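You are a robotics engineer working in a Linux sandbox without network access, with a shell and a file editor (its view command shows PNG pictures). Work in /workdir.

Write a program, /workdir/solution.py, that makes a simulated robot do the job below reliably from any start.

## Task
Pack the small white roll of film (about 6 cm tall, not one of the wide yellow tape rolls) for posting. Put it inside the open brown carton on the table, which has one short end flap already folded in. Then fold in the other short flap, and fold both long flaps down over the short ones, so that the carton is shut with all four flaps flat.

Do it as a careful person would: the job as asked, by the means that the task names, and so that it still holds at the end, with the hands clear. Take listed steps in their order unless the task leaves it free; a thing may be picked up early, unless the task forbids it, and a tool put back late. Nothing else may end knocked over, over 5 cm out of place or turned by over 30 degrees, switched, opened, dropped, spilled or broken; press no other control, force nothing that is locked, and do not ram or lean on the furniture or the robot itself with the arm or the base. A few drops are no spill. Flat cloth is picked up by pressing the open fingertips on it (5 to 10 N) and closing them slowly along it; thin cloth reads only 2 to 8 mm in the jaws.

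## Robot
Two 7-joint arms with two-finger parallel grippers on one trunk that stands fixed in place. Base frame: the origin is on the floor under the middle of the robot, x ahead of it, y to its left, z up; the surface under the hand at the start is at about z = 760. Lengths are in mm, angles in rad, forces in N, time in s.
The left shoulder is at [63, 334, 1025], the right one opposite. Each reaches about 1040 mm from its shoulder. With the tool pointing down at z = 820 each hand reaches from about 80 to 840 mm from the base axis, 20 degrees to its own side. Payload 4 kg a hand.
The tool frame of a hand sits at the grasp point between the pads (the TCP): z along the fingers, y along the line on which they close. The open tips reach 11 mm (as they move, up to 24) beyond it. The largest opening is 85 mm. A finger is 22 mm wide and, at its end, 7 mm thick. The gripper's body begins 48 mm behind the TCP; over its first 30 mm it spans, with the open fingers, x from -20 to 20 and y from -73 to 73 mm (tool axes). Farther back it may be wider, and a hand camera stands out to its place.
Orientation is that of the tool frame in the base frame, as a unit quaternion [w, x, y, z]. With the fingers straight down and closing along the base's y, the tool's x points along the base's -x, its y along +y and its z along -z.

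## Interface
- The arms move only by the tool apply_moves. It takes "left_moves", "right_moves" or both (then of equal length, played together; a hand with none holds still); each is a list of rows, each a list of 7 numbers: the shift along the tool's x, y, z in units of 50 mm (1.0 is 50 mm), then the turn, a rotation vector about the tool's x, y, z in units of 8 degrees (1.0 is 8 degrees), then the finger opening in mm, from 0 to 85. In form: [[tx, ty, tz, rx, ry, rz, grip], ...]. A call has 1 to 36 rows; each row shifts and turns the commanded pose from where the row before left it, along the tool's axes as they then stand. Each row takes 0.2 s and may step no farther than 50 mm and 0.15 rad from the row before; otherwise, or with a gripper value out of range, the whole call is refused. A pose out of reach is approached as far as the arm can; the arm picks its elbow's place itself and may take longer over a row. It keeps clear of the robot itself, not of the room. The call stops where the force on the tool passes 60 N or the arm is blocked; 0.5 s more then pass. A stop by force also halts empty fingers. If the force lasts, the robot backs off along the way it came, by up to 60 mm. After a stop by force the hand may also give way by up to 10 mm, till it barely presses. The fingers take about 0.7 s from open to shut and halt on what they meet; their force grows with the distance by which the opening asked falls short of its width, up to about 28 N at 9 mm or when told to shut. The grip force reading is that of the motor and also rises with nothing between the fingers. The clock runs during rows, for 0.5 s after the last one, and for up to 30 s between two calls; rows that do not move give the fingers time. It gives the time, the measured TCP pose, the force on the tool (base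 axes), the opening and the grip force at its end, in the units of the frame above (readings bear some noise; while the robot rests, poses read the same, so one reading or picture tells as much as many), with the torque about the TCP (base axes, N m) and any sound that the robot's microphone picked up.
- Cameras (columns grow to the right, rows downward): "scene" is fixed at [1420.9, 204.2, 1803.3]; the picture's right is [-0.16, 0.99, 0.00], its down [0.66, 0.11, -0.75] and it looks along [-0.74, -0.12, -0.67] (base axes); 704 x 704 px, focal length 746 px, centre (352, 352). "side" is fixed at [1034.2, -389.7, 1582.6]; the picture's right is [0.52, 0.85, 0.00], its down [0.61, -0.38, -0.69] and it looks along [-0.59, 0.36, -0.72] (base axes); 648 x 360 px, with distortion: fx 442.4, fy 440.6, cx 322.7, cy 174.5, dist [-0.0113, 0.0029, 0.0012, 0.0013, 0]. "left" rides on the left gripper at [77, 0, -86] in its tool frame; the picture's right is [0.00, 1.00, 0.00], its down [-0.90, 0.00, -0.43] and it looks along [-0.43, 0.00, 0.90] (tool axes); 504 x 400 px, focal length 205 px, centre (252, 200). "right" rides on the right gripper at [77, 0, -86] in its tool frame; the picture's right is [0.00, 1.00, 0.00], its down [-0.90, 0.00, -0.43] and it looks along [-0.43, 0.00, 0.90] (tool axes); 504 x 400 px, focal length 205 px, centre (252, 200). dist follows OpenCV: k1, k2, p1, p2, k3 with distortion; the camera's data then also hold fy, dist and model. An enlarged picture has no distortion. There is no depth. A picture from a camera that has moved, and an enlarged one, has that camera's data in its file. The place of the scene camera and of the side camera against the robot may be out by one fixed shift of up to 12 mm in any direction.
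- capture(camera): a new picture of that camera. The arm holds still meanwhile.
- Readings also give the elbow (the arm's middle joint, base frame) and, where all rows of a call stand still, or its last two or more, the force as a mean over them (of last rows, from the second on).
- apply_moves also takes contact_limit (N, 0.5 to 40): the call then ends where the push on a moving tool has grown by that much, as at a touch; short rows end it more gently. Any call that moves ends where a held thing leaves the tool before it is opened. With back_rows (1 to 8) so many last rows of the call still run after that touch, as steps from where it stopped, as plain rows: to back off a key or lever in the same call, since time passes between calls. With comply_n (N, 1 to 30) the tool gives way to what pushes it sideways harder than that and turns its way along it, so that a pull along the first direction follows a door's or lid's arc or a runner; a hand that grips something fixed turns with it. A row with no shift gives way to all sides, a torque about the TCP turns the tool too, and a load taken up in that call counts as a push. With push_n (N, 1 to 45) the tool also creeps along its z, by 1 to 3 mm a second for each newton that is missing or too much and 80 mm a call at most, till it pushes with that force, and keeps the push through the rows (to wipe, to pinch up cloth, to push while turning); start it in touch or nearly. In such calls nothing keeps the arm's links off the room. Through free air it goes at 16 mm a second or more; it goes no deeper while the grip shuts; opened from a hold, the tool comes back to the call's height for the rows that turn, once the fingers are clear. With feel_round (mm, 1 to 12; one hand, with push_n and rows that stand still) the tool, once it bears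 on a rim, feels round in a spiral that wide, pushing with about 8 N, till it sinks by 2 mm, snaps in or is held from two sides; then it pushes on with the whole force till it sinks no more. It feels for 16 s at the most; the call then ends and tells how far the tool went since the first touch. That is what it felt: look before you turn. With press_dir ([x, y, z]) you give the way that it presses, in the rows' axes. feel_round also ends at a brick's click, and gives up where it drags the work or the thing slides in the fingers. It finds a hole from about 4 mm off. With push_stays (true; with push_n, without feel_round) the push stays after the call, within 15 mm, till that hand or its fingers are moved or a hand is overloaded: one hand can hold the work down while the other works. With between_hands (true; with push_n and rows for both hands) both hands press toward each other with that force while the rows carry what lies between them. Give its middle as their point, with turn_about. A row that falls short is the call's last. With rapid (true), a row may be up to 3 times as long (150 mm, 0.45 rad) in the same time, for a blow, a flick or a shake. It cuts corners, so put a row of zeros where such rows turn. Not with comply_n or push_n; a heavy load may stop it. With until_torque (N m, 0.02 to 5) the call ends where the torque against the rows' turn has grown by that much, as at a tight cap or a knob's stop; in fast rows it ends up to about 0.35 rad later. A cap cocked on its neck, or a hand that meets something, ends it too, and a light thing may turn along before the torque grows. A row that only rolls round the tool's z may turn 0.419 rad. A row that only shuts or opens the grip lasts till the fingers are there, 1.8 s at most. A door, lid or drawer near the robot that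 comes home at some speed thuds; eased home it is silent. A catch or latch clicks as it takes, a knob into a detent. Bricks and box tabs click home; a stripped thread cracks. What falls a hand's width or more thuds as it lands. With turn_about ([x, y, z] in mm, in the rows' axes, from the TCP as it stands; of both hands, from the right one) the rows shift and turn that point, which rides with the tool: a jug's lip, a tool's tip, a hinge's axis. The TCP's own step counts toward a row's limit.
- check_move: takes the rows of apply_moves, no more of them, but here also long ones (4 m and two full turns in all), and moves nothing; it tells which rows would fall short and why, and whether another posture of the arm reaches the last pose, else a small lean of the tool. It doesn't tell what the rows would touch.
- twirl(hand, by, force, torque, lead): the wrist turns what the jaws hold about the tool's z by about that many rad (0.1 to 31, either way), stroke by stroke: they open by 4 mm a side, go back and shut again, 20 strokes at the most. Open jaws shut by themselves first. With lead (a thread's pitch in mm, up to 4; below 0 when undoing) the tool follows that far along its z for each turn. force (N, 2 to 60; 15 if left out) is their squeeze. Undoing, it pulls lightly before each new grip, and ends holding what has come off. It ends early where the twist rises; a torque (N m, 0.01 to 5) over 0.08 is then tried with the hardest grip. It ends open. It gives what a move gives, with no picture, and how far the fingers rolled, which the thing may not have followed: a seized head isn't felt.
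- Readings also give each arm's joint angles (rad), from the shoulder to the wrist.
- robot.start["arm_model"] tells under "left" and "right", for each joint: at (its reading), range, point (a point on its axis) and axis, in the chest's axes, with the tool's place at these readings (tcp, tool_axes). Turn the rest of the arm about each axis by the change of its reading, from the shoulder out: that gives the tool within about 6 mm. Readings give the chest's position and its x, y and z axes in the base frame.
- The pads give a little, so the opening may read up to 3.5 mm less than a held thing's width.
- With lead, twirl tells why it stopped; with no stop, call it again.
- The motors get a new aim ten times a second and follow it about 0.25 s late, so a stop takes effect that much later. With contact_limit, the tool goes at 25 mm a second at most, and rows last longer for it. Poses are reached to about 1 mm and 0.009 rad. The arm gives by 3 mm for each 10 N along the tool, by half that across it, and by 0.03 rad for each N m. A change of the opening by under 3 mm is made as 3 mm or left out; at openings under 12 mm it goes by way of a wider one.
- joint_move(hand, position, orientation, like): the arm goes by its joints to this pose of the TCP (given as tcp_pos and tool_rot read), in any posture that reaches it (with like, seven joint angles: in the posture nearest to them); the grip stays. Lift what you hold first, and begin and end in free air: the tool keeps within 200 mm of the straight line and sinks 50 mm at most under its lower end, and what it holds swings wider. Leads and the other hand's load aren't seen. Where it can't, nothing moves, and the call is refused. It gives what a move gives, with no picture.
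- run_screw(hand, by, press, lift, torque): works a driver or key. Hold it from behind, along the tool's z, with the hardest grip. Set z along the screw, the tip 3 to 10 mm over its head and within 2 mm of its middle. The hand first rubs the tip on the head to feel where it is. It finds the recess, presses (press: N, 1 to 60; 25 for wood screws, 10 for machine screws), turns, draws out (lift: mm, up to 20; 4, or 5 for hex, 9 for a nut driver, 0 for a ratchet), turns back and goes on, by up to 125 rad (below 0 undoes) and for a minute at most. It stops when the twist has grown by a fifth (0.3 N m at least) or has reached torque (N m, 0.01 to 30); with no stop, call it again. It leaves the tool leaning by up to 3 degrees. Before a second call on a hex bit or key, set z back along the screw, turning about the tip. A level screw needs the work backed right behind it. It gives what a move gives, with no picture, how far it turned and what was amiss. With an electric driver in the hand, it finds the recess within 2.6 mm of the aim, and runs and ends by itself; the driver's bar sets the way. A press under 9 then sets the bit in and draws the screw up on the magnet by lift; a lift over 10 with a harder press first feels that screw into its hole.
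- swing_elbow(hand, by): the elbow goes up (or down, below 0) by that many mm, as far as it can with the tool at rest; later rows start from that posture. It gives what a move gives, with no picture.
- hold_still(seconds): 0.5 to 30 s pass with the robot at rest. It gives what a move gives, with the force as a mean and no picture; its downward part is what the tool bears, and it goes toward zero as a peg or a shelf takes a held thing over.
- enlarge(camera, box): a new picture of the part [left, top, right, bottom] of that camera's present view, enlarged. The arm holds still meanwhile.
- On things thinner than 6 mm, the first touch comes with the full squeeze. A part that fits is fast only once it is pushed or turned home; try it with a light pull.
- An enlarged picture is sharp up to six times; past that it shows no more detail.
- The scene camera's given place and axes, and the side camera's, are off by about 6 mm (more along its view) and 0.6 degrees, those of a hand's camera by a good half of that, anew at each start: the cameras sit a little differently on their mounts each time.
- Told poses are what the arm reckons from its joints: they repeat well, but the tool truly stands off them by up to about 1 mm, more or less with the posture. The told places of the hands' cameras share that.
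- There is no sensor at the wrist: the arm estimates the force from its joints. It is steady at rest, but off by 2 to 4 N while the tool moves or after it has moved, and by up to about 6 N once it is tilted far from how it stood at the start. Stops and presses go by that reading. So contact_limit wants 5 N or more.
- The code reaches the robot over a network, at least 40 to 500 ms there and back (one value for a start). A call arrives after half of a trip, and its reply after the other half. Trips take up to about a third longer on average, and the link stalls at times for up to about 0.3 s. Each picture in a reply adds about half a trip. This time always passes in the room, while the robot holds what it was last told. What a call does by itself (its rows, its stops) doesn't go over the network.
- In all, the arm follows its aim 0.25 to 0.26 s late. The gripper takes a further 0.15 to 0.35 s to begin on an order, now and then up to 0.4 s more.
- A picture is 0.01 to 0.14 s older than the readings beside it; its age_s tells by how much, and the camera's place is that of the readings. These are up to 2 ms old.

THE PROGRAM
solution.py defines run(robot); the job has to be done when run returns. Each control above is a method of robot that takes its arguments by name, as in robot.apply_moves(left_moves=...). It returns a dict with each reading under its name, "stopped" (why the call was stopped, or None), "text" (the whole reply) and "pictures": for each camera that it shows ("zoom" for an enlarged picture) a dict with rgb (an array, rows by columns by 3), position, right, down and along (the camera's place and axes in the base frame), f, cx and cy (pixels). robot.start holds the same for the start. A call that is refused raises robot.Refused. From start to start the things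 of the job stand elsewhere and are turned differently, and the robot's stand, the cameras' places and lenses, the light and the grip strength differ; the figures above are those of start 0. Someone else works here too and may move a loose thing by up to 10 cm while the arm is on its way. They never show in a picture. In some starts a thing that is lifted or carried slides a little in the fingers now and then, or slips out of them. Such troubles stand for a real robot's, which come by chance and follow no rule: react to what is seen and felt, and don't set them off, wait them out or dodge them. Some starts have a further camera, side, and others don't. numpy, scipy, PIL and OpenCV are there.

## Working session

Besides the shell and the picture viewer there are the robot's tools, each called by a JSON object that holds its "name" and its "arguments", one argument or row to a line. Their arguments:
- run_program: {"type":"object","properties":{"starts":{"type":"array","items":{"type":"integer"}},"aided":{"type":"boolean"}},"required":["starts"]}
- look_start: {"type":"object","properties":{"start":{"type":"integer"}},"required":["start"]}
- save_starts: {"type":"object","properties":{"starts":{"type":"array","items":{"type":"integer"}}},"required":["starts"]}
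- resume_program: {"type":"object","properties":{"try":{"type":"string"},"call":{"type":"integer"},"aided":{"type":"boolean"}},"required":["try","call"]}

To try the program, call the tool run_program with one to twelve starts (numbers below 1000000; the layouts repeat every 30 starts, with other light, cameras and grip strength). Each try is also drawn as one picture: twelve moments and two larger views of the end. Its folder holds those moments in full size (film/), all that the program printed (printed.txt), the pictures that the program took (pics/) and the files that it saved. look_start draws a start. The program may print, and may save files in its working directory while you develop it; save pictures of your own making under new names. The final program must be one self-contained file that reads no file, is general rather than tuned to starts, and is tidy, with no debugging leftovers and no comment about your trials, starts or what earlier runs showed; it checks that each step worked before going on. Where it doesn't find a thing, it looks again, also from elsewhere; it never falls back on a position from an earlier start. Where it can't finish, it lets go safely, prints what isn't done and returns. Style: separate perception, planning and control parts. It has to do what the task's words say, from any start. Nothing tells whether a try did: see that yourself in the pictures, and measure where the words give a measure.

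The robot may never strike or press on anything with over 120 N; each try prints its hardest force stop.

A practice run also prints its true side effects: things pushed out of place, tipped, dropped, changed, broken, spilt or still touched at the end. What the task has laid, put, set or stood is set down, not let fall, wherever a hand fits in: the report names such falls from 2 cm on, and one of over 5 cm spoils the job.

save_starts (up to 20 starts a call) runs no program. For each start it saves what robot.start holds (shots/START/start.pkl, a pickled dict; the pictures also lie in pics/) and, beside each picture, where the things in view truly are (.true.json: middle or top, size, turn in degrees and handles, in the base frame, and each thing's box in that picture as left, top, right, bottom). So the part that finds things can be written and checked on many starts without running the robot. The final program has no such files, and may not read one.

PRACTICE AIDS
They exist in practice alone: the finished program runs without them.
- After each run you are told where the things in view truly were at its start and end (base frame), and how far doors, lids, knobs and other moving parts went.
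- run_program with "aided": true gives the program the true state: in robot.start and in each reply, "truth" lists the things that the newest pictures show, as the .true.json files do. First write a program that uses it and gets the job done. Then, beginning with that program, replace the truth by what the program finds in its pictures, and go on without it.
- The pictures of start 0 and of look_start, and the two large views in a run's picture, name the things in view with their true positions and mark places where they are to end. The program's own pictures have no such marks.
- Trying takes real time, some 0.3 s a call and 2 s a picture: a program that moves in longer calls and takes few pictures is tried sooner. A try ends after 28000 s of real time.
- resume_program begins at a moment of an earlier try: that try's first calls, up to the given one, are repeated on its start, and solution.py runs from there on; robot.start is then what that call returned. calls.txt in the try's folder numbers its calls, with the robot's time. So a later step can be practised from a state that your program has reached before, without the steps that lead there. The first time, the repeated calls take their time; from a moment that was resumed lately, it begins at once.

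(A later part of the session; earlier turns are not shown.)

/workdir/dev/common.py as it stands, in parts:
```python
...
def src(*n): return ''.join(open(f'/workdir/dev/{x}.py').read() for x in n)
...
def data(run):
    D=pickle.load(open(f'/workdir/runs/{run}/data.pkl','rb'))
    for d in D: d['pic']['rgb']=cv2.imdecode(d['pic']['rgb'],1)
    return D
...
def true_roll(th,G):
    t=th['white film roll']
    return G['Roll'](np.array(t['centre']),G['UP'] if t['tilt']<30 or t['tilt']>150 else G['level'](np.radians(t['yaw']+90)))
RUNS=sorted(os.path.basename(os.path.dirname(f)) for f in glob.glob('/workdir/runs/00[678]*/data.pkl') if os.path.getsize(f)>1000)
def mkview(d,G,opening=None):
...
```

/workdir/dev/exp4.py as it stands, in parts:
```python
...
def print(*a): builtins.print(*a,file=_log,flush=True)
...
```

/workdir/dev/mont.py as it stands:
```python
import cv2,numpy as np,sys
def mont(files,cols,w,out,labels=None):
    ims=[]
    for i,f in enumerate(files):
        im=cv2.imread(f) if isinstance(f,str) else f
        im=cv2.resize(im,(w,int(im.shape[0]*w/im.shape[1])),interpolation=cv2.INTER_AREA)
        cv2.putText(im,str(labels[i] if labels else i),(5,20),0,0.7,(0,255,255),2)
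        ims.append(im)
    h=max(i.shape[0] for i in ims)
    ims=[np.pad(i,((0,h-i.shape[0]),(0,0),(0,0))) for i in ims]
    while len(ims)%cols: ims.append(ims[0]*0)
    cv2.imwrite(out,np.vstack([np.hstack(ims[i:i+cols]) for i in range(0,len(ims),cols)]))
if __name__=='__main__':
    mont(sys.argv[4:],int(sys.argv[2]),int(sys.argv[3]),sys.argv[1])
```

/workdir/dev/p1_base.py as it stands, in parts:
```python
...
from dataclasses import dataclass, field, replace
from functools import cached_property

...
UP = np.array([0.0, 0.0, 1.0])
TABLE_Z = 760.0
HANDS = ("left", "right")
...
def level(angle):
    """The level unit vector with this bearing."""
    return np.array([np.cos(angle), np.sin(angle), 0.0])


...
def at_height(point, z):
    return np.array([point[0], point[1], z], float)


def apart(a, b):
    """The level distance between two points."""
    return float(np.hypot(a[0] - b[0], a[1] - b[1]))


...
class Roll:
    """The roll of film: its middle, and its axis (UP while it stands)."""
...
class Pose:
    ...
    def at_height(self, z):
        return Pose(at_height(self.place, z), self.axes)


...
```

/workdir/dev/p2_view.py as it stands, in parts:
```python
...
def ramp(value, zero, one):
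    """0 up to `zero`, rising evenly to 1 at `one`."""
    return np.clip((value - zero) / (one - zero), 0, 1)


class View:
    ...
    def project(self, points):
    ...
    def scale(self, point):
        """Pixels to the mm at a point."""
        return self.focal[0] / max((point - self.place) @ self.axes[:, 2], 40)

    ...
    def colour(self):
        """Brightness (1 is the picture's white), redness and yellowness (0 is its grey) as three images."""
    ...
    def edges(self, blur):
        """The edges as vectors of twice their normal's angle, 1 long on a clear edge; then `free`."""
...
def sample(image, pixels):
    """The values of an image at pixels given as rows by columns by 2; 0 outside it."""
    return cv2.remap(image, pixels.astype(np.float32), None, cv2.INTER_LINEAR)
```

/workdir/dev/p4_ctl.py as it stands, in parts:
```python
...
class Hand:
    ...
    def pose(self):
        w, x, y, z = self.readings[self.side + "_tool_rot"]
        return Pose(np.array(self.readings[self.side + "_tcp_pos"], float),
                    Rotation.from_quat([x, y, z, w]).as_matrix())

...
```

```bash
cd /workdir/dev; sed -i '/^M0=0.01$/d; s/M0 \*\* 2/0.01 ** 2/' p2_view.py; cat > p2c_roll.py <<'E'

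# ======================================================================================
# Perception: the roll, by its outline, its bore, its sheen and its pale colour
# ======================================================================================

def unit(vectors):
    return vectors / np.maximum(np.linalg.norm(vectors, axis=-1, keepdims=True), 1e-6)


class RollSketches:
    """How many supposed rolls would show in a view, and how well the picture bears each of them out."""

    def __init__(self, view, centres, axes, slack):
        sight = view.place - centres
        rise = (sight * axes).sum(axis=1, keepdims=True)
        axes, rise = axes * np.where(rise < 0, -1, 1), abs(rise)
        across = sight - rise * axes + [1e-3, 2e-3, 0]
        self.view, self.centres = view, centres
        self.frame = np.stack([unit(across), np.cross(axes, unit(across)), axes], axis=1)
        self.graze = np.arccos(np.minimum(Roll.RADIUS / np.linalg.norm(across, axis=1, keepdims=True), 0.99))
        self.end_on = (rise - Roll.HEIGHT / 2) / np.linalg.norm(sight, axis=1, keepdims=True)
        self.edges = view.edges(slack * view.scale(centres.mean(axis=0)))

    def pixels(self, radius, angle, height):
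        """Pixels of points on the rolls; angle 0 faces the camera, and height 1 is the nearer end."""
        local = np.broadcast_arrays(radius * np.cos(angle), radius * np.sin(angle), height * Roll.HEIGHT / 2)
        return self.view.project(self.centres[:, None] + np.stack(local, axis=-1) @ self.frame)

    def light(self, radius, angle, height):
        return sample(self.view.colour[0], self.pixels(radius, angle, height))

    def edge_fit(self, loop, parts):
        """For each part of closed curves, how well the picture's edges run along it."""
        dx, dy = np.moveaxis(np.roll(loop, -1, axis=1) - np.roll(loop, 1, axis=1), 2, 0)
        length = np.sqrt(dx * dx + dy * dy + 1e-6)
        cosine, sine, free = np.moveaxis(sample(self.edges, loop), 2, 0)
        fit = (cosine * (dy * dy - dx * dx) - sine * 2 * dx * dy) / length
        shown = np.maximum(free, 0.5) * length
        return np.array([fit[:, part].sum(axis=1) / shown[:, part].sum(axis=1) for part in parts])

    def outline(self):
        """The far rim, one flank, the near rim and the other flank as one closed curve."""
        arc, line = np.linspace(0, 1, 13), np.linspace(-1, 1, 6)[1:-1]
        near_rim = self.graze + arc * np.where(self.end_on > 0, 2 * (np.pi - self.graze), -2 * self.graze)
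        angles = np.hstack([self.graze * (2 * arc - 1), self.graze + 0 * line, near_rim, 0 * line - self.graze])
        return self.pixels(Roll.RADIUS, angles, np.hstack([0 * arc - 1, line, 0 * arc + 1, -line]))

    def end_cue(self):
        """A dark round bore in an evenly lit end face."""
        ring = np.linspace(0, 2 * np.pi, 12, endpoint=False)[None]
        face, hole = self.light(20.0, ring, 1), self.light(8.0, ring, 1)
        darker = ramp((face - hole) / (face + 0.05), 0.1, 0.5).mean(axis=1)
        uneven = ramp(face.std(axis=1) / (face.mean(axis=1) + 0.05), 0.15, 0.4)
        return self.edge_fit(self.pixels(Roll.BORE, ring, 1), [slice(None)])[0] + darker - uneven

    def side_cue(self):
        """A bright line along the axis, and the same shading from end to end."""
        around = self.graze * np.linspace(-0.7, 0.7, 21)
        shade = np.log(0.1 + np.array([self.light(Roll.RADIUS, around, height) for height in (-0.65, 0.0, 0.65)]))
        dark = ramp(np.median(shade[1], axis=1), np.log(0.6), np.log(0.4))
        shade -= shade.mean(axis=2, keepdims=True)
        sheen = np.median(shade[..., 3:-3] - np.maximum(shade[..., :-6], shade[..., 6:]), axis=0).max(axis=1)
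        return ramp(sheen, 0, 0.08) - ramp(np.sqrt(shade.var(axis=0).mean(axis=1)), 0.03, 0.11) - dark

    def match(self):
        """About 0.7 for the roll itself, and under 0.5 for other things."""
        outline = self.outline()
        whole, *parts = self.edge_fit(outline, [slice(None), slice(0, 13), slice(13, 17), slice(17, 30), slice(30, 34)])
        inner = 0.8 * outline[:, ::2] + 0.2 * outline.mean(axis=1, keepdims=True)
        free = sample(self.view.free, inner)
        pale = (sample(self.view.pale, inner) * free).sum(axis=1) / np.maximum(free.sum(axis=1), 8)
        from_end = 0.4 * whole + 0.3 * self.end_cue()
        from_side = 0.65 * whole + 0.25 * np.min(parts, axis=0) + 0.15 * self.side_cue() + 0.05
        share = ramp(self.end_on[:, 0], 0.2, 0.55)
        return ramp(pale, 0.25, 0.7) * (share * from_end + (1 - share) * from_side)


def roll_match(views, centres, axes, slack):
    """How well supposed rolls fit some views, if they may be off by about `slack`."""
    return np.mean([RollSketches(view, centres, axes, slack).match() for view in views], axis=0)


def fit_roll(views, roll, reach=5.0):
    """How well the roll fits the views at best, and where it then is; its height takes two views."""
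    moves = np.array(list(product((0, -1, 1), (0, -1, 1), (0, -1, 1) if len(views) > 1 else (0,),
                                  (0,) if roll.stands else (0, -1, 1))), float)
    for size in reach * 0.75 ** np.arange(10):
        centres = roll.centre + size * moves[:, :3] * [1, 1, 1.5]
        axes = Rotation.from_rotvec(moves[:, 3:] * UP * size / 35).apply(roll.axis)
        match = roll_match(views, centres, axes, max(size / 2, 1.2))
        roll = Roll(centres[match.argmax()], axes[match.argmax()])
    return float(match.max()), roll


def search_roll(view, around, radius, feet=(TABLE_Z,), count=4):
    """Fits of the roll within `radius` of a point, standing or lying at the heights `feet`; the best first."""
    stances = [(5.0, Roll.HEIGHT / 2, np.array([UP])),
               (6.5, Roll.RADIUS, np.array([level(angle) for angle in np.radians(np.arange(0, 180, 15))]))]
    guesses = []
    for foot, (step, rise, axes) in product(feet, stances):
        offsets = np.arange(-radius, radius, step)
        grid = at_height(around, foot + rise) + np.stack(np.meshgrid(offsets, offsets, [0.0]), axis=-1)[:, :, 0]
        pixels, patch = view.project(grid), (2 * round(Roll.RADIUS / step) + 1,) * 2
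        pale = cv2.blur(sample(view.pale * view.free, pixels), patch)
        busy = cv2.blur(np.linalg.norm(sample(view.edges(1.0), pixels)[..., :2], axis=2), patch)
        cells = np.argwhere((pale > 0.45) & (busy > 0.06) & (grid[..., 0] > NEAREST_X))
        best, best_axis = np.zeros(pale.shape), np.zeros(grid.shape)
        for first in range(0, len(cells), 3000):
            batch = tuple(cells[first:first + 3000].T)
            match = np.array([roll_match([view], grid[batch], np.tile(axis, (len(batch[0]), 1)), step / 2.8)
                              for axis in axes])
            best[batch], best_axis[batch] = match.max(axis=0), axes[match.argmax(axis=0)]
        peaks = map(tuple, np.argwhere((best == ndimage.maximum_filter(best, 5)) & (best > 0.15)))
        guesses += [Roll(grid[peak], best_axis[peak]) for peak in sorted(peaks, key=lambda peak: -best[peak])[:count]]
    return sorted((fit_roll([view], guess, reach=4) for guess in guesses), key=lambda fit: -fit[0])

E
sed -i 's/^from functools import cached_property/&\nfrom itertools import product/; s/^TABLE_Z = 760.0/&\nNEAREST_X = 200.0           # nothing of the job lies nearer to the robot/' p1_base.py
cat > t13.py <<'E'
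from common import *
exec(src('p1_base','p2_view','p2c_roll'))
from multiprocessing import Pool
cv2.setNumThreads(1)
np.set_printoptions(precision=2,suppress=True,linewidth=170)
def one(run):
    out=[];D=data(run)
    for n,d in enumerate(D):
        if d['tag']!='search' or n+2>=len(D): continue
        r=true_roll(d['truth'],globals());r2=true_roll(D[n+1]['truth'],globals())
        if r.centre[2]<700 or (r.stands and n%2): continue
        v1,v2,v3,v4=[mkview(D[n+i],globals()) for i in(1,0,2,3)]
        t=time.time();F=search_roll(v1,r.centre+[13,-17,0],150,(760,798,835),3)
        J=sorted([fit_roll([v1,v2],f,6) for m,f in F[:8]],key=lambda x:-x[0]);t=time.time()-t
        m,f=J[0];fl=max([a for a,b in J if apart(b.centre,r.centre)>45]+[0])
        m3,f3=fit_roll([v3],f,5);m4,f4=fit_roll([v4],f3,4)
        out.append(f"{run} {n} {'S' if r.stands else 'L'} {r.foot:.0f} one {F[0][0]:.2f} two {m:.2f} false {fl:.2f} {np.round(f.centre-r.centre).astype(int)} ax {np.degrees(np.arccos(min(1,abs(f.axis@r.axis)))):.0f} | {m3:.2f} {np.round((f3.centre-r.centre)@v3.pose.axes).astype(int)} | {m4:.2f} {np.round((f4.centre-r.centre)@v3.pose.axes).astype(int)}")
    return out
with Pool(2) as p: print('\n'.join(sum(p.map(one,[r for r in RUNS if r[:3]!='006'],1),[])))
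E
time OMP_NUM_THREADS=1 OPENBLAS_NUM_THREADS=1 python t13.py
```

```text
007_start17 6 S 761 one 0.78 two 0.77 false 0.40 [ 1  2 -1] ax 0 | 0.85 [ 1 -1  1] | 0.75 [ 2 -1  1]
007_start18 6 S 761 one 0.77 two 0.74 false 0.29 [-7 -1 -2] ax 0 | 0.80 [-6  2  0] | 0.62 [-6  2  0]
007_start18 24 S 761 one 0.74 two 0.75 false 0.23 [-7 -2 -1] ax 0 | 0.80 [-5  3  0] | 0.63 [-5  3  0]
007_start18 42 S 761 one 0.76 two 0.79 false 0.21 [-6 -1 -1] ax 0 | 0.82 [-5  2  0] | 0.60 [-5  2  0]
007_start18 60 S 761 one 0.75 two 0.76 false 0.23 [-6 -2 -2] ax 0 | 0.82 [-5  3  0] | 0.70 [-5  3  0]
007_start18 78 S 761 one 0.76 two 0.76 false 0.25 [-7 -1 -1] ax 0 | 0.82 [-6  2 -1] | 0.59 [-5  2 -1]
007_start20 6 S 761 one 0.73 two 0.82 false 0.25 [ 0 -2  8] ax 0 | 0.84 [ 2  1 -7] | 0.65 [ 3  1 -7]
007_start20 24 S 761 one 0.73 two 0.81 false 0.22 [ 0 -1  8] ax 0 | 0.87 [ 3  1 -7] | 0.59 [ 3  1 -7]
007_start20 42 S 761 one 0.75 two 0.77 false 0.24 [ 0 -2  7] ax 0 | 0.85 [ 3  1 -7] | 0.66 [ 2  0 -7]
007_start20 60 S 761 one 0.74 two 0.76 false 0.26 [ 0 -2  8] ax 0 | 0.81 [ 3  2 -8] | 0.55 [ 3  1 -8]
007_start20 78 S 761 one 0.73 two 0.79 false 0.38 [ 0 -2  8] ax 0 | 0.84 [ 3  2 -7] | 0.58 [ 3  2 -7]
007_start21 6 S 761 one 0.77 two 0.75 false 0.23 [-1 -6 -1] ax 0 | 0.86 [-1  6  1] | 0.76 [-1  6  1]
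007_start21 24 S 761 one 0.76 two 0.74 false 0.19 [ 0 -7  1] ax 0 | 0.77 [0 7 0] | 0.72 [0 7 0]
007_start21 42 S 761 one 0.81 two 0.79 false 0.25 [-1 -6  1] ax 0 | 0.86 [ 0  7 -1] | 0.68 [ 0  7 -1]
007_start21 60 S 761 one 0.79 two 0.80 false 0.23 [ 0 -6  2] ax 0 | 0.79 [ 1  6 -2] | 0.55 [ 2  7 -2]
007_start21 78 S 761 one 0.79 two 0.80 false 0.23 [ 0 -5  3] ax 0 | 0.78 [ 1  6 -3] | 0.55 [ 2  5 -2]
008_start17 6 S 761 one 0.79 two 0.77 false 0.39 [ 1  2 -1] ax 0 | 0.85 [ 1 -1  1] | 0.78 [ 2 -1  1]
008_start17 24 S 760 one 0.67 two 0.73 false 0.36 [ 2  2 -2] ax 0 | 0.71 [ 0 -2  2] | 0.73 [ 1 -1  2]
008_start17 38 S 760 one 0.66 two 0.65 false 0.14 [ 1  1 -3] ax 0 | 0.72 [1 0 3] | 0.68 [ 1 -1  3]
008_start17 56 S 760 one 0.67 two 0.69 false 0.19 [ 1  0 -8] ax 0 | 0.74 [-2  0  8] | 0.64 [-4  0  8]
008_start17 74 S 834 one 0.77 two 0.80 false 0.19 [ 1  0 -3] ax 0 | 0.85 [ 1 -1  3] | 0.58 [ 1 -1  3]
008_start19 6 S 761 one 0.71 two 0.72 false 0.20 [-4  0  3] ax 0 | 0.79 [-2 -1 -4] | 0.68 [-2 -1 -4]
008_start19 24 L 760 one 0.83 two 0.68 false 0.27 [-4 -2  4] ax 1 | 0.80 [ 0 -1 -5] | 0.50 [-1 -1 -6]
008_start19 33 L 760 one 0.62 two 0.66 false 0.23 [-4  1  2] ax 0 | 0.64 [-2  0 -4] | 0.57 [-2  0 -4]
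008_start19 42 L 760 one 0.91 two 0.68 false 0.27 [-4  0  4] ax 1 | 0.75 [-3  0 -5] | 0.49 [-3  0 -5]
008_start19 51 L 760 one 0.68 two 0.68 false 0.29 [-4  0  4] ax 1 | 0.77 [-3 -1 -4] | 0.42 [-3 -2 -4]
008_start19 60 L 760 one 0.76 two 0.73 false 0.26 [-5 -1  2] ax 0 | 0.67 [-4  0 -4] | 0.55 [-2 -1 -3]
008_start19 69 L 760 one 0.51 two 0.48 false 0.15 [ 3  2 -2] ax 1 | 0.40 [0 8 5] | 0.34 [9 3 6]
008_start19 78 L 766 one 0.88 two 0.82 false 0.00 [ 0  2 -9] ax 0 | 0.64 [ 0 -1  9] | 0.61 [ 1 -2  9]
008_start22 6 S 761 one 0.75 two 0.78 false 0.24 [-5 -3 -4] ax 0 | 0.80 [-4  4  3] | 0.62 [-4  4  3]
008_start22 15 L 760 one 0.64 two 0.64 false 0.24 [-4 -1 -5] ax 3 | 0.59 [-4  4  4] | 0.45 [-3  4  4]
008_start22 24 L 760 one 0.69 two 0.68 false 0.21 [-5 -2 -1] ax 0 | 0.75 [-4  4  1] | 0.53 [-4  4  1]
008_start22 33 L 760 one 0.58 two 0.51 false 0.40 [-3 -5 -9] ax 1 | 0.52 [-7  5  8] | 0.47 [-7  4  8]
008_start22 42 L 768 one 0.54 two 0.45 false 0.37 [-5  0 -2] ax 1 | 0.49 [-4  3  2] | 0.29 [-2  2  2]
008_start22 51 L 760 one 0.45 two 0.47 false 0.27 [-2  3  4] ax 1 | 0.43 [ 1 -2 -4] | 0.42 [ 1 -2 -4]
008_start22 60 L 834 one 0.74 two 0.79 false 0.18 [0 1 4] ax 1 | 0.82 [ 0 -1 -4] | 0.57 [ 0 -2 -4]
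008_start22 69 L 766 one 0.49 two 0.61 false 0.00 [2 0 4] ax 1 | 0.74 [ 1 -2 -4] | 0.45 [ 0 -1 -4]
008_start22 78 L 766 one 0.44 two 0.66 false 0.00 [3 2 4] ax 1 | 0.80 [ 1 -2 -5] | 0.54 [ 2 -2 -5]
008_start23 6 S 761 one 0.79 two 0.80 false 0.25 [ 2 -1  5] ax 0 | 0.75 [ 4  1 -3] | 0.59 [ 5  0 -3]
008_start23 15 L 760 one 0.84 two 0.67 false 0.19 [1 0 4] ax 1 | 0.65 [ 2  0 -3] | 0.50 [ 3  0 -3]
008_start23 24 L 760 one 0.83 two 0.71 false 0.25 [ 1 -1  4] ax 2 | 0.72 [ 3  1 -3] | 0.47 [ 4  1 -3]
008_start23 33 L 760 one 0.87 two 0.71 false 0.21 [ 1 -2  3] ax 1 | 0.84 [ 2  0 -3] | 0.51 [ 3  0 -2]
008_start23 42 L 760 one 0.82 two 0.72 false 0.21 [2 0 4] ax 2 | 0.70 [ 3  0 -3] | 0.56 [ 2  1 -3]
008_start23 51 L 760 one 0.80 two 0.67 false 0.25 [ 2 -1  3] ax 0 | 0.84 [ 3  1 -2] | 0.48 [ 3  1 -3]
008_start23 60 L 760 one 0.51 two 0.46 false 0.34 [10  5 65] ax 6 | 0.30 [ 28   9 -62] | 0.08 [ 27  13 -62]
008_start23 69 L 766 one 0.59 two 0.68 false 0.00 [0 0 4] ax 1 | 0.72 [ 0  1 -4] | 0.36 [ 0  2 -4]
008_start23 78 L 766 one 0.51 two 0.66 false 0.00 [ 2 -1  6] ax 0 | 0.72 [ 1  1 -6] | 0.40 [ 1  2 -6]
008_start24 6 S 761 one 0.75 two 0.80 false 0.35 [ 0 -4  5] ax 0 | 0.80 [ 3  4 -4] | 0.65 [ 4  4 -3]
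008_start24 15 L 760 one 0.49 two 0.46 false 0.37 [ 9 13 25] ax 2 | 0.44 [ 23   6 -25] | 0.18 [ 27   9 -25]
008_start24 24 L 760 one 0.46 two 0.49 false 0.40 [10 10 16] ax 0 | 0.46 [ 17   1 -16] | 0.23 [ 14   4 -16]
008_start24 33 L 760 one 0.63 two 0.58 false 0.15 [6 2 2] ax 0 | 0.65 [ 6  1 -2] | 0.50 [ 6  1 -2]
008_start24 42 L 760 one 0.65 two 0.55 false 0.18 [ 5  1 -1] ax 2 | 0.46 [5 1 1] | 0.32 [5 1 1]
real	0m53.145s
user	1m39.727s
sys	0m1.040s
```

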